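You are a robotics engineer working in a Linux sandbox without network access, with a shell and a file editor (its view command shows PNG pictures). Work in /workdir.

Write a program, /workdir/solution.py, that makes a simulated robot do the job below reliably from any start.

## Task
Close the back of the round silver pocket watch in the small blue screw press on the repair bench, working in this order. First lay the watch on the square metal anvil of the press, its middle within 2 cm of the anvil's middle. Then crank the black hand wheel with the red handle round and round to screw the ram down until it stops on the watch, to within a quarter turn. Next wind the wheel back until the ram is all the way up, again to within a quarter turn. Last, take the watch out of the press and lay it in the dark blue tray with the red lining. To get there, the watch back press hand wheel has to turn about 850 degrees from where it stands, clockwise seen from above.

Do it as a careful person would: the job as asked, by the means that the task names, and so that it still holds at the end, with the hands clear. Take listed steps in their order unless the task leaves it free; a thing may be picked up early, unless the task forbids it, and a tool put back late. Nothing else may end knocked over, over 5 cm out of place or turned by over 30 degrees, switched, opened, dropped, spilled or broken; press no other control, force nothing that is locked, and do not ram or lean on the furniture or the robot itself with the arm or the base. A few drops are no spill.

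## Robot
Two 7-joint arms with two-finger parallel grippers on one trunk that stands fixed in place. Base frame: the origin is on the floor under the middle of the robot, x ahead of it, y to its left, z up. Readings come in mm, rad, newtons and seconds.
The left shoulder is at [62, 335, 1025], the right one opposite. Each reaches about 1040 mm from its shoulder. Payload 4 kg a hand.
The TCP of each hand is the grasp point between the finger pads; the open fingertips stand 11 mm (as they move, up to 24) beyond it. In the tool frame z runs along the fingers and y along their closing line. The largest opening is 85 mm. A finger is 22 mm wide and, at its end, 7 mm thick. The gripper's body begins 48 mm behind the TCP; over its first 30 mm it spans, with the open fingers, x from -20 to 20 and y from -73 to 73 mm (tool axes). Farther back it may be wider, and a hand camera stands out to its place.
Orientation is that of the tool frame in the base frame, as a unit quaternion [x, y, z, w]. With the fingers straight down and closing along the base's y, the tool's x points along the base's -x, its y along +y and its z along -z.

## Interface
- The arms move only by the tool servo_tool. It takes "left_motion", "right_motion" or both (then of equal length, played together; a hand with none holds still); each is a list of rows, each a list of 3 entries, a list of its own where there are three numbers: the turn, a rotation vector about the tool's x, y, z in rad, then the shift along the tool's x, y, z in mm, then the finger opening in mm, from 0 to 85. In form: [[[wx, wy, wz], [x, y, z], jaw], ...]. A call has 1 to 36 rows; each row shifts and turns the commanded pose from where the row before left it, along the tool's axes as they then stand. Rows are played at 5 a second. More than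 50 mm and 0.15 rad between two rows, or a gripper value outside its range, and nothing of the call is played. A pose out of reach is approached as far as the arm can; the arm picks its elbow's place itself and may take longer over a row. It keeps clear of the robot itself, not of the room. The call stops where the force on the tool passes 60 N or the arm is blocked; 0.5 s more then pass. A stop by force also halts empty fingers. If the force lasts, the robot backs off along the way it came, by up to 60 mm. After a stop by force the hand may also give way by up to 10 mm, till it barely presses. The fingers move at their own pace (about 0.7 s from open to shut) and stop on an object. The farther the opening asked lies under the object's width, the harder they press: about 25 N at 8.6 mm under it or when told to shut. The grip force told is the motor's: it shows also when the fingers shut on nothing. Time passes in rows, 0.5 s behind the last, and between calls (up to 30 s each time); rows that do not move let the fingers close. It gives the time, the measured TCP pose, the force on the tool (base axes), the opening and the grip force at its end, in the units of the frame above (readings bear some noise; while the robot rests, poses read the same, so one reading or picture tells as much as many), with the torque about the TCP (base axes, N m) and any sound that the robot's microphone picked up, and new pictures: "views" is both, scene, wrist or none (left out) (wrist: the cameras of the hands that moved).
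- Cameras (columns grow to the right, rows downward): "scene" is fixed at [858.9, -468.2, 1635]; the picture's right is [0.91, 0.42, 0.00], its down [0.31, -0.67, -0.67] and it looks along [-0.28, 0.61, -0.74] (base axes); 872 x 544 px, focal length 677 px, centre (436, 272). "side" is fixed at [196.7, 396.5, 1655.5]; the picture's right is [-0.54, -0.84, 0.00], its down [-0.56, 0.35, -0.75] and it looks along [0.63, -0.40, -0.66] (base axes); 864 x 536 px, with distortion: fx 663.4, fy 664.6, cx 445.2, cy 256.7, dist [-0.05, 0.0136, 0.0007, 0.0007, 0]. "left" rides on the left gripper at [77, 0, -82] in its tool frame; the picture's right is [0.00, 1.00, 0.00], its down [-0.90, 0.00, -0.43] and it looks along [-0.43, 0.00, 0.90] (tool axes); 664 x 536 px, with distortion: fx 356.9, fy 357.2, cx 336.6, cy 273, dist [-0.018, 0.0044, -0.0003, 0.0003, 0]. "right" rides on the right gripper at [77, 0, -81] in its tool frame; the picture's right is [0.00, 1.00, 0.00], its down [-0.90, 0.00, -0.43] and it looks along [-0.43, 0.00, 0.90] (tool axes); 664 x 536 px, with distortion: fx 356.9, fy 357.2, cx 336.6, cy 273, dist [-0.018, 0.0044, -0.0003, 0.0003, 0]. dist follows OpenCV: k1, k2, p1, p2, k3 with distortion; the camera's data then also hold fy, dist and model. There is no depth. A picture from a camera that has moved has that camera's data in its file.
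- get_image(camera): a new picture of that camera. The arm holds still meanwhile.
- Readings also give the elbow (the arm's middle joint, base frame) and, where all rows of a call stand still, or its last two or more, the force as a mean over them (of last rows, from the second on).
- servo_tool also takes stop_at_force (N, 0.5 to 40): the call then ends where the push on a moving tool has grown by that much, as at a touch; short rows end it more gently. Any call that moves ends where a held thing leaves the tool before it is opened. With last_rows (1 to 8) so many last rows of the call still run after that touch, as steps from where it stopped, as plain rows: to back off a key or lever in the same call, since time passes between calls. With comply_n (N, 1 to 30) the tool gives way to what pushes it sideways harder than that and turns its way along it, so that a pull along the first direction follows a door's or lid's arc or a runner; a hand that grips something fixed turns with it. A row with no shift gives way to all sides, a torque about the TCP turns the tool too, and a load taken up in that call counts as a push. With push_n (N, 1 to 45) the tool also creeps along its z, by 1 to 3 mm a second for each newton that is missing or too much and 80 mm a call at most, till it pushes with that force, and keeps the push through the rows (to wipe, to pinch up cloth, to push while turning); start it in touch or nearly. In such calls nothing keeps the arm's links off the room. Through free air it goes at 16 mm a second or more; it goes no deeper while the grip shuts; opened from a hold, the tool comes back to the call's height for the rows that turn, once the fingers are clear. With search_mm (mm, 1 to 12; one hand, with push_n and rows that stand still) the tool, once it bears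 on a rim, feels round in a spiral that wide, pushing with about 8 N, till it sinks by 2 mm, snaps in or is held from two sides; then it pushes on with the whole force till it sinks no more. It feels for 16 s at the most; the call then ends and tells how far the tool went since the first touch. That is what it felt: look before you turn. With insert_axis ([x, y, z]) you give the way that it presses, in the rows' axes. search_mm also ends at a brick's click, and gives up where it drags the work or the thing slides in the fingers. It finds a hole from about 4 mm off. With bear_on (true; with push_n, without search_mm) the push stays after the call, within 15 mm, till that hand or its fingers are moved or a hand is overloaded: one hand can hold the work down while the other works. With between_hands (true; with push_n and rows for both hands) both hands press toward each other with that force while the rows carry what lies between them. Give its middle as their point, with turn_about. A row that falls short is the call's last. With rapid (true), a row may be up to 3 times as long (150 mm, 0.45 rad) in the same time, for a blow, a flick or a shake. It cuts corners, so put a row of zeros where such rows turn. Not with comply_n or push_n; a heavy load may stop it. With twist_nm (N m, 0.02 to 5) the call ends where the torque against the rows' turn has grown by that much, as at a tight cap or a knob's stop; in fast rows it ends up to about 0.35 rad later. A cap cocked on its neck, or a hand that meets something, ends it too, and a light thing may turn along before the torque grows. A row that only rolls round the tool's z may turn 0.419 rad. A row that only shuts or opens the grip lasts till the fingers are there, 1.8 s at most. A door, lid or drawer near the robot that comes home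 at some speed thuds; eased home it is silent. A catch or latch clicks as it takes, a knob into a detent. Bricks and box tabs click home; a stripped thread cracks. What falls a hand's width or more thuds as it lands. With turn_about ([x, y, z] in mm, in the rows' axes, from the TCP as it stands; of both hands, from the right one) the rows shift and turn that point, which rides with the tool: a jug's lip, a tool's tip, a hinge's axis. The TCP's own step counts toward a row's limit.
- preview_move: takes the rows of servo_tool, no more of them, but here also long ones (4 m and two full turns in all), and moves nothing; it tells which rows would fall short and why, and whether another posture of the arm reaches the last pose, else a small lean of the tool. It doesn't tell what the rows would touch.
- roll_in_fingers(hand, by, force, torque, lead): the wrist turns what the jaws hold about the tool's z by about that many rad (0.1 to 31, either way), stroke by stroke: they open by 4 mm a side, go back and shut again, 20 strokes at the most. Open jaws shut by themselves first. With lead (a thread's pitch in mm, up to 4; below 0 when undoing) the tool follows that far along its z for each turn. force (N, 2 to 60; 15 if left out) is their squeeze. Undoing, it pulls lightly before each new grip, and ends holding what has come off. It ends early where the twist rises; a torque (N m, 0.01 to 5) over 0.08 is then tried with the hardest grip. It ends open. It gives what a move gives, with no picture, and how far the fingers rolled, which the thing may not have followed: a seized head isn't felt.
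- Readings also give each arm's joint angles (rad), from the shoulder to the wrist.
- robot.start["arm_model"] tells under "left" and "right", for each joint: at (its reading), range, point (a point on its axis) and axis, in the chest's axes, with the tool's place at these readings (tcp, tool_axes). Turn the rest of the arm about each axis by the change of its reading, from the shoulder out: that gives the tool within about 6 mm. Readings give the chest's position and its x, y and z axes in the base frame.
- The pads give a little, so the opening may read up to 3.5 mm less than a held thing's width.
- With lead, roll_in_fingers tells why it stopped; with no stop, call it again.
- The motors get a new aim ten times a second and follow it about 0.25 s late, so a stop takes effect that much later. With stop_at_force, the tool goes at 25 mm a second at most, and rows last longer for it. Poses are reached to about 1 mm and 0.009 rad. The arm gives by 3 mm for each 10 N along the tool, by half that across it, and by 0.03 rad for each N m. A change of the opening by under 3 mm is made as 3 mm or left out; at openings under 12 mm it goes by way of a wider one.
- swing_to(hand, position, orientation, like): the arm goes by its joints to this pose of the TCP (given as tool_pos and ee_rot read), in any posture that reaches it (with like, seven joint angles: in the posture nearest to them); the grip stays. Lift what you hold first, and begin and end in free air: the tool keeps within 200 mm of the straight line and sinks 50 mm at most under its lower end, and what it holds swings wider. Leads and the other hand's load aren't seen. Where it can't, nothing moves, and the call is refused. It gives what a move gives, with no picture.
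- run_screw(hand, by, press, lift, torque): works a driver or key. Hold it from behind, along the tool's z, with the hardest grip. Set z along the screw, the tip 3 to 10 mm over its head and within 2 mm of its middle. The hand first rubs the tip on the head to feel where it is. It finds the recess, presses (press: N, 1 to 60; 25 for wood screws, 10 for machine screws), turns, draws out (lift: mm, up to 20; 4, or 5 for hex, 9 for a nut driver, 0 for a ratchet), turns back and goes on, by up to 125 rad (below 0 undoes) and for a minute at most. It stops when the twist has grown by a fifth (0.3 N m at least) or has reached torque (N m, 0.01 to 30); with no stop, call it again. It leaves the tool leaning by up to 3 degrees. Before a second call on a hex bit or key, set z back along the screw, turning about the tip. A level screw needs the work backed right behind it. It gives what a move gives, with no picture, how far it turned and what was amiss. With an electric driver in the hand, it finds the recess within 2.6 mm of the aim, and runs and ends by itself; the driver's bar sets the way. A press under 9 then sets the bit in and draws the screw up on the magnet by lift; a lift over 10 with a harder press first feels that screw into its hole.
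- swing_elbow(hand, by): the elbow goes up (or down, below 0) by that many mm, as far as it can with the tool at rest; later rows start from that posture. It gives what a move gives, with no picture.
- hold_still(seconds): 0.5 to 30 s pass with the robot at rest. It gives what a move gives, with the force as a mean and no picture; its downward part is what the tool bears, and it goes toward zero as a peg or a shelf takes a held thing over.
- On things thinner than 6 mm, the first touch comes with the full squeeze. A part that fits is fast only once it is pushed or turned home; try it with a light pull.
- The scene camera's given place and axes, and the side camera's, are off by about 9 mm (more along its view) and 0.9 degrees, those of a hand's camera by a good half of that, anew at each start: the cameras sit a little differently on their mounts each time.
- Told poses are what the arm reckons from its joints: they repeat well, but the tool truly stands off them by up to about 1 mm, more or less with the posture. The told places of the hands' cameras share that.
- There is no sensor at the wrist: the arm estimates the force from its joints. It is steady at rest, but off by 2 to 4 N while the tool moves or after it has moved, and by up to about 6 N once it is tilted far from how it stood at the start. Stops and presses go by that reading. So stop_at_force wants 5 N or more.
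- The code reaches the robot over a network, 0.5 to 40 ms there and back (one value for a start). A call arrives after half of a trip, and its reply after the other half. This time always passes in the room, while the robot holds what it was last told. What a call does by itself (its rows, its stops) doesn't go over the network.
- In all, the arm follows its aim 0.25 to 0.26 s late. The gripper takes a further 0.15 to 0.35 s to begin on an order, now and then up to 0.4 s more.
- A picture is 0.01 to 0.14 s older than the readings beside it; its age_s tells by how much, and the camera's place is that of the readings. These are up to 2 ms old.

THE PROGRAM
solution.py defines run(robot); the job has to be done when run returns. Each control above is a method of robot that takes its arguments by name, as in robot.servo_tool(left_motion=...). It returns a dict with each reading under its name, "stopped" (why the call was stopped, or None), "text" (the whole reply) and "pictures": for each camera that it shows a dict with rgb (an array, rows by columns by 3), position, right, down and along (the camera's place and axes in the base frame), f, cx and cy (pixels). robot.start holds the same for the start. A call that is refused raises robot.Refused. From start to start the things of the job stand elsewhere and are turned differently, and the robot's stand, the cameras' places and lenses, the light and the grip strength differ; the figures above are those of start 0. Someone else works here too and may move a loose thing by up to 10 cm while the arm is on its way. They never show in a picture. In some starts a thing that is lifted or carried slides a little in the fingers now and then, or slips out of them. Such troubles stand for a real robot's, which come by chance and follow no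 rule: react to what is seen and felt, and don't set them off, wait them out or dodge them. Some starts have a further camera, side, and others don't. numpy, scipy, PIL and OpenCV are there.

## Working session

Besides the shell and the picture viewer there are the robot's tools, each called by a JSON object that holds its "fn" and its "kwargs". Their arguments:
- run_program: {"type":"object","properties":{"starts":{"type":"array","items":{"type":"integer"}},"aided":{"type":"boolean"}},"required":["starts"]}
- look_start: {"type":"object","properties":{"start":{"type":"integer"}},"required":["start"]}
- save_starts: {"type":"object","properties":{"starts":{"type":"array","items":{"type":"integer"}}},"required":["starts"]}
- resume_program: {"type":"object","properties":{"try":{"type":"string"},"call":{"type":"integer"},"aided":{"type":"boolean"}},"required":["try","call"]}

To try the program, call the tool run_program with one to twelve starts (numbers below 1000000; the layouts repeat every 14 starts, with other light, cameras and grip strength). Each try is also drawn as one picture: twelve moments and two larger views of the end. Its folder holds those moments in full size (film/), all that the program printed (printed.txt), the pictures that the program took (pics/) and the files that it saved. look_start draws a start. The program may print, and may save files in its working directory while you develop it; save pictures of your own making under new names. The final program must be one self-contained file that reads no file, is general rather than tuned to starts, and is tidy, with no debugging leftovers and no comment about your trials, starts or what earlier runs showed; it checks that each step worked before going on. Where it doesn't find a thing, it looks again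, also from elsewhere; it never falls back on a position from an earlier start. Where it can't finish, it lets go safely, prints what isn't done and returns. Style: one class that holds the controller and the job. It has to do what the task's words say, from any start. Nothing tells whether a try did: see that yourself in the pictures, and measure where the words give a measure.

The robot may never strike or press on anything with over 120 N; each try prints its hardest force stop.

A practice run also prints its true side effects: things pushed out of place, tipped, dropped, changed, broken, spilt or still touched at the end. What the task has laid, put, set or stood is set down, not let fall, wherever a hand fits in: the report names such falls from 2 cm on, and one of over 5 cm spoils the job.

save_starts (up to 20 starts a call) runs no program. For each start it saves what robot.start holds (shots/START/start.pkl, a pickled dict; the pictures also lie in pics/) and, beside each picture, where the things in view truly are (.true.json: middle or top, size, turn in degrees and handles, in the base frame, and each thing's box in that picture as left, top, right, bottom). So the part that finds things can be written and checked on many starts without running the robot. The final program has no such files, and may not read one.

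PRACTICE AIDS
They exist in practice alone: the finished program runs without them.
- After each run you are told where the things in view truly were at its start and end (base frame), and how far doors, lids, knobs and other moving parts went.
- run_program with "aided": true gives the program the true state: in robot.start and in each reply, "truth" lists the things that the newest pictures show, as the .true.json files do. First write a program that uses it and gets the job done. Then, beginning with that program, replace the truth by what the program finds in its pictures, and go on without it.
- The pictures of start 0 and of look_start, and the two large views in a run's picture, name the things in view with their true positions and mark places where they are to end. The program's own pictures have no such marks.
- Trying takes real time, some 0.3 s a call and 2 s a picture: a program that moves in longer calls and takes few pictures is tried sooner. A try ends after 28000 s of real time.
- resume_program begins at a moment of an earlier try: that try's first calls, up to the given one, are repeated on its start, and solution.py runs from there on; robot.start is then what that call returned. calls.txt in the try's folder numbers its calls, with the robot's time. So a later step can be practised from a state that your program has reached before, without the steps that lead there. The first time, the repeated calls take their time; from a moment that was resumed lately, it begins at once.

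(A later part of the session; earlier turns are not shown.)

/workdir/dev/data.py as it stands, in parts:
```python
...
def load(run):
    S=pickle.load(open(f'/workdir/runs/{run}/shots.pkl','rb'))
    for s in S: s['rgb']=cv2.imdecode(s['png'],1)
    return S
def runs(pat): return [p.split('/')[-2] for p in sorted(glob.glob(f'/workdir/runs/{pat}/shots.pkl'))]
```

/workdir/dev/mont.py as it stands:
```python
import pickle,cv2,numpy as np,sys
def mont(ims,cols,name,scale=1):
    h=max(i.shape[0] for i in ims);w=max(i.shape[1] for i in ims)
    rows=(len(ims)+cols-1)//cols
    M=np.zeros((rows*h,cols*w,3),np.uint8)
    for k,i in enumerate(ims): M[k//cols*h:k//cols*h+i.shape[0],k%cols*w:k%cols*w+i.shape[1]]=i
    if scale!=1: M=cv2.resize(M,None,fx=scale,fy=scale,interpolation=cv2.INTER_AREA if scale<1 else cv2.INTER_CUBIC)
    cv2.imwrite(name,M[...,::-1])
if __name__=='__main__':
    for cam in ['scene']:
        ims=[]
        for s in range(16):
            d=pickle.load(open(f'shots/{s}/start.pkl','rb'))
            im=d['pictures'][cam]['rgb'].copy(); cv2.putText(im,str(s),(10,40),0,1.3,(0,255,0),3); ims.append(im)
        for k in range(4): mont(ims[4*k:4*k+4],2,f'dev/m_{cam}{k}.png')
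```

{"fn": "run_program", "kwargs": {"starts": [104,105,106,107,108,109,110,111]}}

```text
start 104: the program ran to its end; ended at 229 s after 124 calls; force stops 0; side effects: none; picture: runs/011_start104/film.png
truly, at the start (base frame, mm): pocket watch middle [781.0, 33.0, 857.0], turned 169.0 degrees; watch press anvil top [869.0, 106.0, 878.0], turned -85.0 degrees; watch back press hand wheel middle [874.0, 107.0, 1041.0], turned to 180.0 degrees (shut 0.0, open 1300.0); finished repairs tray top [771.0, -109.0, 854.0], turned 146.0 degrees; torch cell middle [598.0, 312.0, 875.0], turned -85.0 degrees; pocket watch middle [634.0, 144.0, 857.0], turned -80.0 degrees; torch cell middle [593.0, 362.0, 875.0], turned -85.0 degrees; gift plaque middle [653.0, -165.0, 854.0], turned -85.0 degrees
truly, at the end (base frame, mm): pocket watch middle [773.0, -110.0, 861.0], turned -144.0 degrees; watch press anvil top [869.0, 106.0, 878.0], turned -85.0 degrees; watch back press hand wheel middle [863.0, 106.0, 1041.0], turned to 0.0 degrees (shut 0.0, open 1300.0); finished repairs tray top [771.0, -109.0, 854.0], turned 146.0 degrees; torch cell middle [598.0, 312.0, 875.0], turned -85.0 degrees; cell tester probe arm middle [787.0, 380.0, 982.0], turned to 95.0 degrees (shut -2.0, open 95.0); torch cell middle [593.0, 362.0, 875.0], turned -85.0 degrees; pocket watch middle [634.0, 144.0, 857.0], turned -80.0 degrees; torch cell middle [589.0, 411.0, 875.0], turned -85.0 degrees; pocket watch middle [643.0, 45.0, 857.0], turned -80.0 degrees; cell tester middle [728.0, 374.0, 889.0], turned -85.0 degrees; watch back press ram middle [869.0, 106.0, 951.0], slid to 0.0 (shut 0.0, open 36.0); gift plaque middle [664.0, -275.0, 854.0], turned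 -85.0 degrees
truly, parts that move: watch back press hand wheel turns from 0 (shut) to 1300 (open) degrees: 180 at the start, -0 to 1055.2 on the way, 0 at the end; cell tester probe arm turns from -2 (shut) to 95 (open) degrees: 95 at the start, 95 to 95 on the way, 95 at the end; watch back press ram slides from 0 (shut) to 36 (open) mm: 5 at the start, 0 to 29.3 on the way, 0 at the end; demagnetiser key slides from 0 (shut) to 2 (open) mm: -0 at the start, -0 to -0 on the way, -0 at the end; bulb tester key slides from 0 (shut) to 2 (open) mm: -0 at the start, -0 to -0 on the way, -0 at the end; engraving pen switch slides from 0 (shut) to 2 (open) mm: -0 at the start, -0 to -0 on the way, -0 at the end; repair bench second upper drawer slides from 0 (shut) to 340 (open) mm: 0 at the start, 0 to 0 on the way, 0 at the end; cell charger go key slides from 0 (shut) to 2 (open) mm: -0 at the start, -0 to -0 on the way, -0 at the end
Done: lay the watch on the anvil
The ram stopped after 876 degrees clockwise.
Done: screw the ram down onto the watch
The ram reached its top after 1055 degrees back.
Done: wind the ram all the way up
Done: lay the watch in the tray
cpu 13

start 105: the program ran to its end; ended at 113 s after 82 calls; force stops 0; side effects: none; picture: runs/011_start105/film.png
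truly, at the start (base frame, mm): pocket watch middle [769.0, 342.0, 863.0], turned -131.0 degrees; watch press anvil top [831.0, 434.0, 884.0], turned -95.0 degrees; watch back press hand wheel middle [836.0, 434.0, 1047.0], turned to 180.0 degrees (shut 0.0, open 1300.0); finished repairs tray top [667.0, 160.0, 860.0], turned 88.0 degrees; gift plaque middle [552.0, 14.0, 860.0], turned -95.0 degrees; pendant middle [551.0, -103.0, 863.0], turned 145.0 degrees; gift plaque middle [562.0, 123.0, 860.0], turned -95.0 degrees; solder reel middle [632.0, -94.0, 869.0], turned 85.0 degrees; pocket watch middle [591.0, 331.0, 863.0], turned -90.0 degrees; pendant middle [543.0, -192.0, 863.0], turned 85.0 degrees; pocket watch middle [600.0, 431.0, 863.0], turned -90.0 degrees; finished repairs tray middle [667.0, 160.0, 866.0], turned 88.0 degrees; locket middle [525.0, -281.0, 863.0], turned 65.0 degrees; engraving pen switch middle [829.0, 187.0, 1026.0], slid to -0.0 (shut 0.0, open 2.0)
truly, at the end (base frame, mm): pocket watch middle [769.0, 342.0, 863.0], turned -131.0 degrees; watch press anvil top [831.0, 434.0, 884.0], turned -95.0 degrees; watch back press hand wheel middle [836.0, 434.0, 1047.0], turned to 180.0 degrees (shut 0.0, open 1300.0); finished repairs tray top [667.0, 160.0, 860.0], turned 88.0 degrees; pocket watch middle [600.0, 431.0, 863.0], turned -90.0 degrees; rinsing bowl middle [535.0, -393.0, 882.0], turned 85.0 degrees; pocket watch middle [591.0, 331.0, 863.0], turned -90.0 degrees; locket middle [525.0, -281.0, 863.0], turned 65.0 degrees; watch back press ram middle [831.0, 434.0, 952.0], slid to 5.0 (shut 0.0, open 36.0); pendant middle [543.0, -192.0, 863.0], turned 85.0 degrees; engraving pen switch middle [829.0, 187.0, 1026.0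], slid to -0.0 (shut 0.0, open 2.0); tongs middle [456.0, -602.0, 871.0], turned 90.0 degrees; engraving pen middle [828.0, 185.0, 944.0], turned -95.0 degrees; pendant middle [551.0, -103.0, 863.0], turned 145.0 degrees; torch cell middle [603.0, 686.0, 881.0], turned -95.0 degrees; finished repairs tray middle [667.0, 160.0, 866.0], turned 88.0 degrees
truly, parts that move: watch back press hand wheel turns from 0 (shut) to 1300 (open) degrees: 180 at the start, 180 to 180 on the way, 180 at the end; engraving pen switch slides from 0 (shut) to 2 (open) mm: -0 at the start, -0 to -0 on the way, -0 at the end; watch back press ram slides from 0 (shut) to 36 (open) mm: 5 at the start, 5 to 5 on the way, 5 at the end; watch box lid turns from 0 (shut) to 105 (open) degrees: -0 at the start, -0 to -0 on the way, -0 at the end; watch box lid turns from 0 (shut) to 105 (open) degrees: -0 at the start, -0 to -0 on the way, -0 at the end; cell tester probe arm turns from -2 (shut) to 95 (open) degrees: 95 at the start, 95 to 95 on the way, 95 at the end; demagnetiser key slides from 0 (shut) to 2 (open) mm: -0 at the start, -0 to -0 on the way, -0 at the end; repair bench second upper drawer slides from 0 (shut) to 340 (open) mm: 0 at the start, 0 to 0 on the way, 0 at the end
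Stopped: the watch does not lie in the middle of the anvil. Not done: lay the watch on the anvil; screw the ram down onto the watch; wind the ram all the way up; lay the watch in the tray
cpu 22

start 106: the program ran to its end; ended at 249 s after 129 calls; force stops 0; side effects: none; picture: runs/011_start106/film.png
truly, at the start (base frame, mm): pocket watch middle [781.0, -155.0, 854.0], turned 119.0 degrees; watch press anvil top [933.0, -269.0, 876.0], turned -142.0 degrees; watch back press hand wheel middle [936.0, -273.0, 1038.0], turned to 180.0 degrees (shut 0.0, open 1300.0); finished repairs tray top [656.0, -311.0, 852.0], turned -15.0 degrees; pendant middle [350.0, -433.0, 855.0], turned 98.0 degrees; solder reel middle [497.0, -377.0, 860.0], turned 38.0 degrees; pendant middle [279.0, -488.0, 855.0], turned 38.0 degrees; soldering iron middle [559.0, -676.0, 970.0], turned 38.0 degrees; soldering iron lead middle [494.0, -656.0, 919.0]; locket middle [202.0, -536.0, 855.0], turned 18.0 degrees; gift plaque middle [521.0, -245.0, 852.0], turned -142.0 degrees; soldering station switch middle [596.0, -568.0, 875.0], slid to -0.0 (shut 0.0, open 2.0); engraving pen switch middle [751.0, -436.0, 1018.0], slid to -0.0 (shut 0.0, open 2.0); end caps drawer middle [607.0, -757.0, 1154.0], slid to 0.0 (shut 0.0, open 115.0); anklet bells drawer middle [607.0, -757.0, 1232.0], slid to 0.0 (shut 0.0, open 115.0); soldering station middle [604.0, -644.0, 904.0], turned -142.0 degrees
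truly, at the end (base frame, mm): pocket watch middle [656.0, -310.0, 858.0], turned 101.0 degrees; watch press anvil top [933.0, -269.0, 876.0], turned -142.0 degrees; watch back press hand wheel middle [930.0, -264.0, 1038.0], turned to 0.7 degrees (shut 0.0, open 1300.0); finished repairs tray top [656.0, -311.0, 852.0], turned -15.0 degrees; engraving pen switch middle [751.0, -436.0, 1018.0], slid to -0.0 (shut 0.0, open 2.0); engraving pen middle [750.0, -437.0, 936.0], turned -142.0 degrees; solder reel middle [497.0, -377.0, 860.0], turned 38.0 degrees; gift plaque middle [521.0, -245.0, 852.0], turned -142.0 degrees; finished repairs tray middle [656.0, -311.0, 858.0], turned -15.0 degrees; watch box middle [871.0, -529.0, 1313.0], turned -140.0 degrees; watch box lid middle [871.0, -529.0, 1338.0], turned to -0.0 degrees (shut 0.0, open 105.0); gift plaque middle [607.0, -177.0, 852.0], turned -142.0 degrees; watch box middle [955.0, -456.0, 1313.0], turned -142.0 degrees; soldering iron middle [559.0, -676.0, 970.0], turned 38.0 degrees; watch box lid middle [955.0, -456.0, 1338.0], turned to -0.0 degrees (shut 0.0, open 105.0); soldering station switch middle [596.0, -568.0, 875.0], slid to -0.0 (shut 0.0, open 2.0)
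truly, parts that move: watch back press hand wheel turns from 0 (shut) to 1300 (open) degrees: 180 at the start, 0 to 1054.6 on the way, 0.7 at the end; soldering station switch slides from 0 (shut) to 2 (open) mm: -0 at the start, -0 to -0 on the way, -0 at the end; engraving pen switch slides from 0 (shut) to 2 (open) mm: -0 at the start, -0 to -0 on the way, -0 at the end; end caps drawer slides from 0 (shut) to 115 (open) mm: 0 at the start, 0 to 0 on the way, 0 at the end; anklet bells drawer slides from 0 (shut) to 115 (open) mm: 0 at the start, 0 to 0 on the way, 0 at the end; watch box lid turns from 0 (shut) to 105 (open) degrees: -0 at the start, -0 to -0 on the way, -0 at the end; watch box lid turns from 0 (shut) to 105 (open) degrees: -0 at the start, -0 to -0 on the way, -0 at the end; watch box lid turns from 0 (shut) to 105 (open) degrees: -0 at the start, -0 to -0 on the way, -0 at the end
Done: lay the watch on the anvil
The ram stopped after 875 degrees clockwise.
Done: screw the ram down onto the watch
The ram reached its top after 1055 degrees back.
Done: wind the ram all the way up
Done: lay the watch in the tray
cpu 14

start 107: the program ran to its end; ended at 240 s after 129 calls; force stops 0; side effects: none; picture: runs/011_start107/film.png
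truly, at the start (base frame, mm): pocket watch middle [792.0, -95.0, 849.0], turned 87.0 degrees; watch press anvil top [910.0, -209.0, 871.0], turned -134.0 degrees; watch back press hand wheel middle [914.0, -213.0, 1033.0], turned to 180.0 degrees (shut 0.0, open 1300.0); finished repairs tray top [700.0, -265.0, 847.0], turned -69.0 degrees
truly, at the end (base frame, mm): pocket watch middle [702.0, -268.0, 853.0], turned 83.0 degrees; watch press anvil top [910.0, -209.0, 871.0], turned -134.0 degrees; watch back press hand wheel middle [906.0, -205.0, 1033.0], turned to 0.0 degrees (shut 0.0, open 1300.0); finished repairs tray top [700.0, -265.0, 847.0], turned -69.0 degrees; engraving pen switch middle [754.0, -401.0, 1013.0], slid to -0.0 (shut 0.0, open 2.0); engraving pen middle [753.0, -402.0, 931.0], turned -134.0 degrees; solder reel middle [564.0, -354.0, 855.0], turned 46.0 degrees; gift plaque middle [568.0, -220.0, 847.0], turned -134.0 degrees; watch box middle [886.0, -476.0, 1308.0], turned -131.0 degrees; watch box lid middle [886.0, -476.0, 1333.0], turned to -0.0 degrees (shut 0.0, open 105.0); finished repairs tray middle [700.0, -265.0, 853.0], turned -69.0 degrees; gift plaque middle [644.0, -140.0, 847.0], turned -134.0 degrees; watch box middle [958.0, -391.0, 1308.0], turned -133.0 degrees; watch box lid middle [958.0, -391.0, 1333.0], turned to -0.0 degrees (shut 0.0, open 105.0); soldering iron middle [598.0, -665.0, 965.0], turned 46.0 degrees
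truly, parts that move: watch back press hand wheel turns from 0 (shut) to 1300 (open) degrees: 180 at the start, -0 to 1054.9 on the way, 0 at the end; engraving pen switch slides from 0 (shut) to 2 (open) mm: -0 at the start, -0 to -0 on the way, -0 at the end; watch box lid turns from 0 (shut) to 105 (open) degrees: -0 at the start, -0 to -0 on the way, -0 at the end; watch box lid turns from 0 (shut) to 105 (open) degrees: -0 at the start, -0 to -0 on the way, -0 at the end; watch back press ram slides from 0 (shut) to 36 (open) mm: 5 at the start, 0 to 29.3 on the way, 0 at the end; soldering station switch slides from 0 (shut) to 2 (open) mm: -0 at the start, -0 to -0 on the way, -0 at the end; watch box lid turns from 0 (shut) to 105 (open) degrees: -0 at the start, -0 to -0 on the way, -0 at the end; demagnetiser key slides from 0 (shut) to 2 (open) mm: -0 at the start, -0 to -0 on the way, -0 at the end
Done: lay the watch on the anvil
The ram stopped after 874 degrees clockwise.
Done: screw the ram down onto the watch
The ram reached its top after 1055 degrees back.
Done: wind the ram all the way up
Done: lay the watch in the tray
cpu 14

start 108: the program ran to its end; ended at 321 s after 216 calls; force stops 0; side effects: none; picture: runs/011_start108/film.png
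truly, at the start (base frame, mm): pocket watch middle [763.0, 107.0, 850.0], turned -64.0 degrees; watch press anvil top [848.0, 147.0, 872.0], turned -91.0 degrees; watch back press hand wheel middle [853.0, 147.0, 1034.0], turned to 180.0 degrees (shut 0.0, open 1300.0); finished repairs tray top [732.0, -197.0, 848.0], turned 1.0 degrees; pocket watch middle [617.0, 114.0, 850.0], turned -86.0 degrees; pocket watch middle [619.0, 214.0, 850.0], turned -86.0 degrees
truly, at the end (base frame, mm): pocket watch middle [847.0, 148.0, 878.0], turned -99.0 degrees; watch press anvil top [848.0, 147.0, 872.0], turned -91.0 degrees; watch back press hand wheel middle [843.0, 147.0, 1034.0], turned to 0.0 degrees (shut 0.0, open 1300.0); finished repairs tray top [732.0, -197.0, 848.0], turned 1.0 degrees; pocket watch middle [619.0, 214.0, 850.0], turned -86.0 degrees; pocket watch middle [617.0, 114.0, 850.0], turned -86.0 degrees; torch cell middle [602.0, 381.0, 869.0], turned -91.0 degrees; cell tester probe arm middle [798.0, 428.0, 975.0], turned to 95.0 degrees (shut -2.0, open 95.0); watch back press ram middle [848.0, 147.0, 945.0], slid to 0.0 (shut 0.0, open 36.0); torch cell middle [603.0, 431.0, 869.0], turned -91.0 degrees; pendant middle [608.0, -409.0, 851.0], turned 149.0 degrees; gift plaque middle [602.0, -206.0, 848.0], turned -91.0 degrees; torch cell middle [604.0, 481.0, 869.0], turned -91.0 degrees; pendant middle [607.0, -499.0, 851.0], turned 89.0 degrees
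truly, parts that move: watch back press hand wheel turns from 0 (shut) to 1300 (open) degrees: 180 at the start, -0 to 1055.5 on the way, 0 at the end; watch back press ram slides from 0 (shut) to 36 (open) mm: 5 at the start, 0 to 29.3 on the way, 0 at the end; cell tester probe arm turns from -2 (shut) to 95 (open) degrees: 95 at the start, 95 to 95 on the way, 95 at the end; demagnetiser key slides from 0 (shut) to 2 (open) mm: -0 at the start, -0 to -0 on the way, -0 at the end; engraving pen switch slides from 0 (shut) to 2 (open) mm: -0 at the start, -0 to -0 on the way, -0 at the end; watch box lid turns from 0 (shut) to 105 (open) degrees: -0 at the start, -0 to -0 on the way, -0 at the end; repair bench second upper drawer slides from 0 (shut) to 340 (open) mm: 0 at the start, 0 to 0 on the way, 0 at the end; watch box lid turns from 0 (shut) to 105 (open) degrees: -0 at the start, -0 to -0 on the way, -0 at the end
Done: lay the watch on the anvil
The ram stopped after 871 degrees clockwise.
Done: screw the ram down onto the watch
The ram reached its top after 1056 degrees back.
Done: wind the ram all the way up
Stopped: the watch does not lie in the tray. Not done: lay the watch in the tray
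cpu 36

start 109: the program ran to its end; ended at 227 s after 126 calls; force stops 0; side effects: none; picture: runs/011_start109/film.png
truly, at the start (base frame, mm): pocket watch middle [894.0, 15.0, 848.0], turned 38.0 degrees; watch press anvil top [928.0, -146.0, 870.0], turned -131.0 degrees; watch back press hand wheel middle [932.0, -149.0, 1032.0], turned to 180.0 degrees (shut 0.0, open 1300.0); finished repairs tray top [732.0, -205.0, 846.0], turned -14.0 degrees; pendant middle [387.0, -418.0, 849.0], turned 109.0 degrees; solder reel middle [567.0, -332.0, 854.0], turned 49.0 degrees; pendant middle [328.0, -486.0, 849.0], turned 49.0 degrees; gift plaque middle [565.0, -198.0, 846.0], turned -131.0 degrees
truly, at the end (base frame, mm): pocket watch middle [734.0, -204.0, 852.0], turned 35.0 degrees; watch press anvil top [928.0, -146.0, 870.0], turned -131.0 degrees; watch back press hand wheel middle [924.0, -142.0, 1032.0], turned to 0.4 degrees (shut 0.0, open 1300.0); finished repairs tray top [732.0, -205.0, 846.0], turned -14.0 degrees; engraving pen switch middle [781.0, -345.0, 1012.0], slid to -0.0 (shut 0.0, open 2.0); engraving pen middle [780.0, -346.0, 930.0], turned -131.0 degrees; solder reel middle [567.0, -332.0, 854.0], turned 49.0 degrees; gift plaque middle [565.0, -198.0, 846.0], turned -131.0 degrees; gift plaque middle [637.0, -115.0, 846.0], turned -131.0 degrees; watch box middle [917.0, -413.0, 1307.0], turned -129.0 degrees; watch box lid middle [917.0, -413.0, 1332.0], turned to -0.0 degrees (shut 0.0, open 105.0); finished repairs tray middle [732.0, -205.0, 852.0], turned -14.0 degrees; soldering iron middle [639.0, -616.0, 964.0], turned 49.0 degrees; pendant middle [387.0, -418.0, 849.0], turned 109.0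 degrees; watch box middle [985.0, -325.0, 1307.0], turned -131.0 degrees; soldering station switch middle [654.0, -504.0, 869.0], slid to -0.0 (shut 0.0, open 2.0)
truly, parts that move: watch back press hand wheel turns from 0 (shut) to 1300 (open) degrees: 180 at the start, -0 to 1054.6 on the way, 0.4 at the end; engraving pen switch slides from 0 (shut) to 2 (open) mm: -0 at the start, -0 to -0 on the way, -0 at the end; watch box lid turns from 0 (shut) to 105 (open) degrees: -0 at the start, -0 to -0 on the way, -0 at the end; watch box lid turns from 0 (shut) to 105 (open) degrees: -0 at the start, -0 to -0 on the way, -0 at the end; watch box lid turns from 0 (shut) to 105 (open) degrees: -0 at the start, -0 to -0 on the way, -0 at the end; soldering station switch slides from 0 (shut) to 2 (open) mm: -0 at the start, -0 to -0 on the way, -0 at the end; watch back press ram slides from 0 (shut) to 36 (open) mm: 5 at the start, 0 to 29.3 on the way, 0 at the end; demagnetiser key slides from 0 (shut) to 2 (open) mm: -0 at the start, -0 to -0 on the way, -0 at the end
Done: lay the watch on the anvil
The ram stopped after 875 degrees clockwise.
Done: screw the ram down onto the watch
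The ram reached its top after 1055 degrees back.
Done: wind the ram all the way up
Done: lay the watch in the tray
cpu 14

start 110: the program ran to its end; ended at 56 s after 38 calls; force stops 0; side effects: none; picture: runs/011_start110/film.png
truly, at the start (base frame, mm): pocket watch middle [526.0, -570.0, 850.0], turned -85.0 degrees; watch press anvil top [665.0, -666.0, 872.0], turned -174.0 degrees; watch back press hand wheel middle [666.0, -671.0, 1034.0], turned to 180.0 degrees (shut 0.0, open 1300.0); finished repairs tray top [319.0, -602.0, 848.0], turned -91.0 degrees; gift plaque middle [301.0, -462.0, 848.0], turned -174.0 degrees; engraving pen switch middle [422.0, -711.0, 1014.0], slid to -0.0 (shut 0.0, open 2.0); pocket watch middle [511.0, -451.0, 850.0], turned -169.0 degrees; gift plaque middle [192.0, -474.0, 848.0], turned -174.0 degrees; finished repairs tray middle [319.0, -602.0, 854.0], turned -91.0 degrees; engraving pen middle [421.0, -711.0, 932.0], turned -174.0 degrees; pocket watch middle [611.0, -440.0, 850.0], turned -169.0 degrees; pendant middle [84.0, -495.0, 851.0], turned 66.0 degrees; solder reel middle [102.0, -574.0, 856.0], turned 6.0 degrees
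truly, at the end (base frame, mm): pocket watch middle [526.0, -570.0, 850.0], turned -85.0 degrees; watch press anvil top [665.0, -666.0, 872.0], turned -174.0 degrees; watch back press hand wheel middle [666.0, -671.0, 1034.0], turned to 180.0 degrees (shut 0.0, open 1300.0); finished repairs tray top [319.0, -602.0, 848.0], turned -91.0 degrees; engraving pen switch middle [422.0, -711.0, 1014.0], slid to -0.0 (shut 0.0, open 2.0); watch box middle [584.0, -836.0, 1309.0], turned -174.0 degrees; watch box middle [474.0, -854.0, 1309.0], turned -172.0 degrees; watch box lid middle [584.0, -836.0, 1334.0], turned to -0.0 degrees (shut 0.0, open 105.0); engraving pen middle [421.0, -711.0, 932.0], turned -174.0 degrees; watch box lid middle [474.0, -854.0, 1334.0], turned to -0.0 degrees (shut 0.0, open 105.0); watch box middle [690.0, -824.0, 1309.0], turned -175.0 degrees; watch back press ram middle [665.0, -666.0, 940.0], slid to 5.0 (shut 0.0, open 36.0); watch box lid middle [690.0, -824.0, 1334.0], turned to -0.0 degrees (shut 0.0, open 105.0); pocket watch middle [511.0, -451.0, 850.0], turned -169.0 degrees; pocket watch middle [611.0, -440.0, 850.0], turned -169.0 degrees; watch box middle [799.0, -819.0, 1309.0], turned -176.0 degrees
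truly, parts that move: watch back press hand wheel turns from 0 (shut) to 1300 (open) degrees: 180 at the start, 180 to 180 on the way, 180 at the end; engraving pen switch slides from 0 (shut) to 2 (open) mm: -0 at the start, -0 to -0 on the way, -0 at the end; watch box lid turns from 0 (shut) to 105 (open) degrees: -0 at the start, -0 to -0 on the way, -0 at the end; watch box lid turns from 0 (shut) to 105 (open) degrees: -0 at the start, -0 to -0 on the way, -0 at the end; watch back press ram slides from 0 (shut) to 36 (open) mm: 5 at the start, 5 to 5 on the way, 5 at the end; watch box lid turns from 0 (shut) to 105 (open) degrees: -0 at the start, -0 to -0 on the way, -0 at the end; watch box lid turns from 0 (shut) to 105 (open) degrees: -0 at the start, -0 to -0 on the way, -0 at the end; demagnetiser key slides from 0 (shut) to 2 (open) mm: -0 at the start, -0 to -0 on the way, -0 at the end
Stopped: the tray is nowhere to be seen. Not done: lay the watch on the anvil; screw the ram down onto the watch; wind the ram all the way up; lay the watch in the tray
cpu 6

start 111: the program ran to its end; ended at 243 s after 137 calls; force stops 0; side effects: none; picture: runs/011_start111/film.png
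truly, at the start (base frame, mm): pocket watch middle [712.0, -179.0, 849.0], turned 105.0 degrees; watch press anvil top [945.0, -133.0, 871.0], turned -134.0 degrees; watch back press hand wheel middle [948.0, -136.0, 1033.0], turned to 180.0 degrees (shut 0.0, open 1300.0); finished repairs tray top [607.0, -372.0, 847.0], turned 148.0 degrees; pendant middle [389.0, -373.0, 850.0], turned 106.0 degrees; gift plaque middle [450.0, -297.0, 847.0], turned -134.0 degrees; pendant middle [326.0, -438.0, 850.0], turned 46.0 degrees; solder reel middle [444.0, -431.0, 855.0], turned 46.0 degrees; pocket watch middle [680.0, -74.0, 849.0], turned -129.0 degrees; locket middle [256.0, -495.0, 850.0], turned 26.0 degrees; gift plaque middle [526.0, -218.0, 847.0], turned -134.0 degrees; pocket watch middle [750.0, -3.0, 849.0], turned -129.0 degrees; finished repairs tray middle [607.0, -372.0, 853.0], turned 148.0 degrees; soldering iron middle [629.0, -586.0, 965.0], turned 46.0 degrees
truly, at the end (base frame, mm): pocket watch middle [612.0, -371.0, 853.0], turned 87.0 degrees; watch press anvil top [945.0, -133.0, 871.0], turned -134.0 degrees; watch back press hand wheel middle [941.0, -129.0, 1033.0], turned to 0.0 degrees (shut 0.0, open 1300.0); finished repairs tray top [607.0, -372.0, 847.0], turned 148.0 degrees; engraving pen switch middle [787.0, -323.0, 1013.0], slid to -0.0 (shut 0.0, open 2.0); engraving pen middle [786.0, -324.0, 931.0], turned -134.0 degrees; gift plaque middle [526.0, -218.0, 847.0], turned -134.0 degrees; gift plaque middle [450.0, -297.0, 847.0], turned -134.0 degrees; watch box middle [918.0, -399.0, 1308.0], turned -132.0 degrees; finished repairs tray middle [607.0, -372.0, 853.0], turned 148.0 degrees; watch box lid middle [918.0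, -399.0, 1333.0], turned to -0.0 degrees (shut 0.0, open 105.0); soldering iron middle [629.0, -586.0, 965.0], turned 46.0 degrees; pocket watch middle [680.0, -74.0, 849.0], turned -129.0 degrees; solder reel middle [444.0, -431.0, 855.0], turned 46.0 degrees; pendant middle [389.0, -373.0, 850.0], turned 106.0 degrees; soldering station switch middle [651.0, -474.0, 870.0], slid to -0.0 (shut 0.0, open 2.0)
truly, parts that move: watch back press hand wheel turns from 0 (shut) to 1300 (open) degrees: 180 at the start, -0 to 1054.8 on the way, 0 at the end; engraving pen switch slides from 0 (shut) to 2 (open) mm: -0 at the start, -0 to -0 on the way, -0 at the end; watch box lid turns from 0 (shut) to 105 (open) degrees: -0 at the start, -0 to -0 on the way, -0 at the end; soldering station switch slides from 0 (shut) to 2 (open) mm: -0 at the start, -0 to -0 on the way, -0 at the end; watch box lid turns from 0 (shut) to 105 (open) degrees: -0 at the start, -0 to -0 on the way, -0 at the end; watch box lid turns from 0 (shut) to 105 (open) degrees: -0 at the start, -0 to -0 on the way, -0 at the end; watch back press ram slides from 0 (shut) to 36 (open) mm: 5 at the start, 0 to 29.3 on the way, 0 at the end; demagnetiser key slides from 0 (shut) to 2 (open) mm: -0 at the start, -0 to -0 on the way, -0 at the end
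Done: lay the watch on the anvil
The ram stopped after 874 degrees clockwise.
Done: screw the ram down onto the watch
The ram reached its top after 1054 degrees back.
Done: wind the ram all the way up
Done: lay the watch in the tray
cpu 17
```

```bash
cd /workdir/runs; head -48 011_start105/log.txt | ../dev/sh_ 150; echo ======; grep -n "" 011_start108/log.txt | sed -n '/unload_press/,$p' | head -30 | ../dev/sh_ 150; echo =====; cat 011_start110/log.txt | grep -v rise | ../dev/sh_ 150
```

```text
5.3 find_press/use_hand/swing SWING r [363, -334, 1185] F [-1, -1, 1] g 85.2 0.0 
6.0 find_press/use_hand/survey/overlook/change_posture/rise l [391, 377, 1186] F [1, 2, 0] g 85.2 0.2 
8.8 find_press/use_hand/survey/overlook/change_posture/fold/swing SWING l [510, 389, 1186] F [-1, 4, 0] g 85.2 0.0 
12.1 find_press/use_hand/survey/overlook/change_posture/fold/swing SWING l [555, 388, 1212] F [-1, 4, -2] g 85.2 0.1 
21.2 find_press/use_hand/survey/overlook/change_posture/fold/swing SWING l [570, 390, 1259] F [-2, 5, -3] g 85.2 0.1 
22.3 find_press/use_hand/survey/overlook/change_posture/swing SWING l [586, 398, 1165] F [-1, 4, -1] g 85.2 0.1 
 pic 0 left find_press/use_hand/survey/overlook 
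23.6 find_press/use_hand/survey/overlook/change_posture/rise l [586, 399, 1165] F [-2, 5, -1] g 85.2 0.0 
25.2 find_press/use_hand/survey/overlook/change_posture/swing SWING l [560, 512, 1126] F [-2, 4, -2] g 85.2 0.0 
 pic 1 left find_press/use_hand/survey/overlook 
26.0 find_press/use_hand/survey/overlook/change_posture/rise l [560, 512, 1126] F [-2, 4, -2] g 85.2 0.1 
28.1 find_press/use_hand/survey/overlook/change_posture/swing SWING l [588, 288, 1125] F [-1, 5, -2] g 85.2 0.1 
 pic 2 left find_press/use_hand/survey/overlook 
28.9 find_press/use_hand/survey/overlook/change_posture/rise l [588, 288, 1126] F [-1, 5, -2] g 85.2 0.0 
31.5 find_press/use_hand/survey/overlook/change_posture/swing SWING l [672, 412, 1061] F [-2, 6, -2] g 85.2 0.1 
 pic 3 left find_press/use_hand/survey/overlook 
 -> survey (([831. , 433.8, 884.3]), -5.3, ([-2. , -1.7, -0.2, -0. , 0.3, 0.2]))
 -> see_tray (middle=([665.3, 164. , 860.3]), yaw=1.51)
 -> see_watch (foot=([768.9, 341.8, 856.3]), bow=5.60)
 -> plan_carry ('left', [-5, 5])
37.1 travel l [762, 344, 989] F [0, 4, 0] g 85.2 0.1 
38.2 pick l [762, 344, 989] F [-1, 4, 0] g 62.4 0.0 
 pic 4 left pick 
 -> see_watch (foot=([769.7, 342. , 856.3]), bow=5.57)
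40.1 pick l [761, 343, 903] F [-1, 4, -1] g 62.4 0.0 
 pic 5 left pick 
 -> see_watch (foot=([769.3, 341.9, 856.3]), bow=5.57)
42.5 pick l [763, 344, 885] F [-4, 4, 8] g 62.8 1.5 
44.6 withdraw l [763, 344, 985] F [0, 4, -2] g 62.4 0.1 
 pic 6 left find_watch/look_round 
 -> see_watch (foot=([769.7, 342. , 856.3]), bow=5.57)
 -> plan_carry ('left', [-5, 5])
46.9 travel l [762, 343, 990] F [-1, 2, -1] g 62.4 0.0 
47.6 pick l [762, 343, 990] F [-1, 3, -1] g 62.4 0.1 
 pic 7 left pick 
 -> see_watch (foot=([769.8, 342. , 856.3]), bow=5.57)
49.4 pick l [763, 343, 904] F [-1, 3, 0] g 62.4 0.0 
 pic 8 left pick 
 -> see_watch (foot=([769.9, 341.8, 856.3]), bow=5.57)
51.7 pick l [763, 342, 885] F [-4, 4, 6] g 62.4 0.1 
53.8 withdraw l [764, 345, 986] F [-2, 3, -1] g 62.4 0.0 
 pic 9 left find_watch/look_round 
 -> see_watch (foot=([769.7, 341.9, 856.3]), bow=5.57)
 -> plan_carry ('left', [-5, 5])
55.8 travel l [763, 343, 990] F [-2, 4, -2] g 62.4 0.0 
56.5 pick l [763, 343, 989] F [-2, 4, -2] g 62.4 0.0 
 pic 10 left pick 
 -> see_watch (foot=([769.5, 341.9, 856.3]), bow=5.57)
======
138:196.7 travel l [724, 162, 903] F [-1, 2, 0] g 61.9 0.0 
139: pic 33 left find_watch/look_round 
140: -> see_watch (foot=([844.7, 148.6, 872.2]), bow=None)
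141: -> plan_carry ('left', [-5, -20])
142:198.7 travel l [721, 163, 903] F [-1, 4, 0] g 61.9 0.1 
143:199.4 pick l [721, 162, 903] F [-1, 3, 0] g 61.9 0.1 
144: pic 34 left pick 
145: -> see_watch (foot=([846. , 148.3, 872.2]), bow=None)
146:200.9 pick l [776, 156, 901] F [0, 2, -1] g 61.9 0.0 
147: pic 35 left pick 
148: -> see_watch (foot=([835.4, 153.2, 872.2]), bow=None)
149:203.0 withdraw l [775, 156, 978] F [-1, 3, 2] g 61.9 0.0 
150: pic 36 left find_watch/look_round 
151: -> see_watch None
152:204.7 find_watch/look_round/overlook/change_posture/rise l [745, 160, 1093] F [0, 3, -1] g 85.3 0.0 
153:206.9 find_watch/look_round/overlook/change_posture/fold/swing SWING l [560, 233, 1246] F [0, 3, 0] g 85.3 0.0 
154:210.8 find_watch/look_round/overlook/change_posture/fold/swing SWING l [544, 214, 1213] F [0, 4, 0] g 85.3 0.0 
155:212.5 find_watch/look_round/overlook/change_posture/swing SWING l [643, 190, 1104] F [0, 2, 1] g 85.3 0.0 
156: pic 37 left find_watch/look_round/overlook 
157: -> see_watch None
158:213.9 find_watch/look_round/overlook/change_posture/rise l [643, 190, 1104] F [0, 3, 1] g 85.3 0.2 
159:215.2 find_watch/look_round/overlook/change_posture/swing SWING l [604, 57, 1105] F [1, 4, 0] g 85.3 0.0 
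160: pic 38 left find_watch/look_round/overlook 
161: -> see_watch None
162:217.0 find_watch/look_round/overlook/change_posture/rise l [604, 58, 1105] F [1, 3, 0] g 85.3 0.1 
163:219.0 find_watch/look_round/overlook/change_posture/swing SWING l [591, 308, 1104] F [0, 3, 0] g 85.3 0.1 
164: pic 39 left find_watch/look_round/overlook 
165: -> see_watch (foot=([846.5, 150.4, 872.2]), bow=None)
166: pic 40 left find_tray/look_round 
167: -> see_tray None
=====
5.2 find_press/use_hand/swing SWING l [363, 334, 1185] F [0, 1, 0] g 85.2 0.0 
11.3 find_press/use_hand/survey/overlook/change_posture/fold/swing SWING r [499, -564, 1213] F [-2, 4, 0] g 85.2 0.2 
20.1 find_press/use_hand/survey/overlook/change_posture/fold/swing SWING r [514, -571, 1259] F [-3, 1, -1] g 85.2 0.0 
21.3 find_press/use_hand/survey/overlook/change_posture/swing SWING r [526, -586, 1164] F [-3, 1, 3] g 85.2 0.0 
 pic 0 right find_press/use_hand/survey/overlook 
24.0 find_press/use_hand/survey/overlook/change_posture/swing SWING r [572, -471, 1113] F [-3, -1, 3] g 85.2 0.0 
 pic 1 right find_press/use_hand/survey/overlook 
27.3 find_press/use_hand/survey/overlook/change_posture/swing SWING r [450, -694, 1114] F [-2, 0, 0] g 85.2 0.0 
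 pic 2 right find_press/use_hand/survey/overlook 
31.2 find_press/use_hand/survey/overlook/change_posture/swing SWING r [524, -590, 1048] F [-2, -1, 4] g 85.2 0.2 
 pic 3 right find_press/use_hand/survey/overlook 
 -> survey (([ 665.1, -666.5, 871.2]), -84.0, ([-0.5, -6.2, 5.5, 0.3, 0.4, -0.4]))
 -> see_tray None
36.6 find_tray/look_round/overlook/change_posture/swing SWING r [536, -566, 1103] F [-3, 0, 0] g 85.2 0.0 
 pic 4 right find_tray/look_round/overlook 
 -> see_tray None
38.6 find_tray/look_round/overlook/change_posture/swing SWING r [513, -611, 1103] F [-2, 2, 2] g 85.2 0.1 
 pic 5 right find_tray/look_round/overlook 
 -> see_tray None
41.4 find_tray/look_round/overlook/change_posture/swing SWING r [642, -512, 1103] F [-3, 0, 1] g 85.2 0.0 
 pic 6 right find_tray/look_round/overlook 
 -> see_tray None
44.7 find_tray/look_round/overlook/change_posture/swing SWING r [428, -715, 1103] F [1, 1, 0] g 85.2 0.1 
 pic 7 right find_tray/look_round/overlook 
 -> see_tray None
47.3 find_tray/look_round/overlook/change_posture/swing SWING r [574, -458, 1104] F [-3, 0, 0] g 85.2 0.1 
 pic 8 right find_tray/look_round/overlook 
 -> see_tray None
51.0 find_tray/look_round/overlook/change_posture/swing SWING r [261, -826, 1104] F [0, 0, -1] g 85.2 0.2 
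 pic 9 right find_tray/look_round/overlook 
 -> see_tray None
53.6 find_tray/look_round/overlook/change_posture/swing SWING r [480, -657, 1103] F [-3, 0, 0] g 85.2 0.0 
 pic 10 right find_tray/look_round/overlook 
 -> see_tray None
56.2 stand_clear/fold/swing SWING r [501, -562, 1214] F [-3, 1, 0] g 85.2 0.1 
```

```bash
cd /workdir/dev; cat data.py
```

```text
import pickle,cv2,numpy as np,glob
from mont import mont
def load(run):
    S=pickle.load(open(f'/workdir/runs/{run}/shots.pkl','rb'))
    for s in S: s['rgb']=cv2.imdecode(s['png'],1)
    return S
def runs(pat): return [p.split('/')[-2] for p in sorted(glob.glob(f'/workdir/runs/{pat}/shots.pkl'))]
```

```bash
cd /workdir/dev; cat > sp.py <<'E'
import sys
from data import *
# sp.py cols run:i,j,k ...
ims=[]
for a in sys.argv[2:]:
    r,l=a.split(':'); S=load(runs('*'+r)[-1]); ims+=[S[int(i)]['rgb'] for i in l.split(',')]
mont(ims,int(sys.argv[1]),'a.png')
E
python sp.py 3 start105:5 start108:34,35,36,37 start110:7
```

```text
(no output)
```

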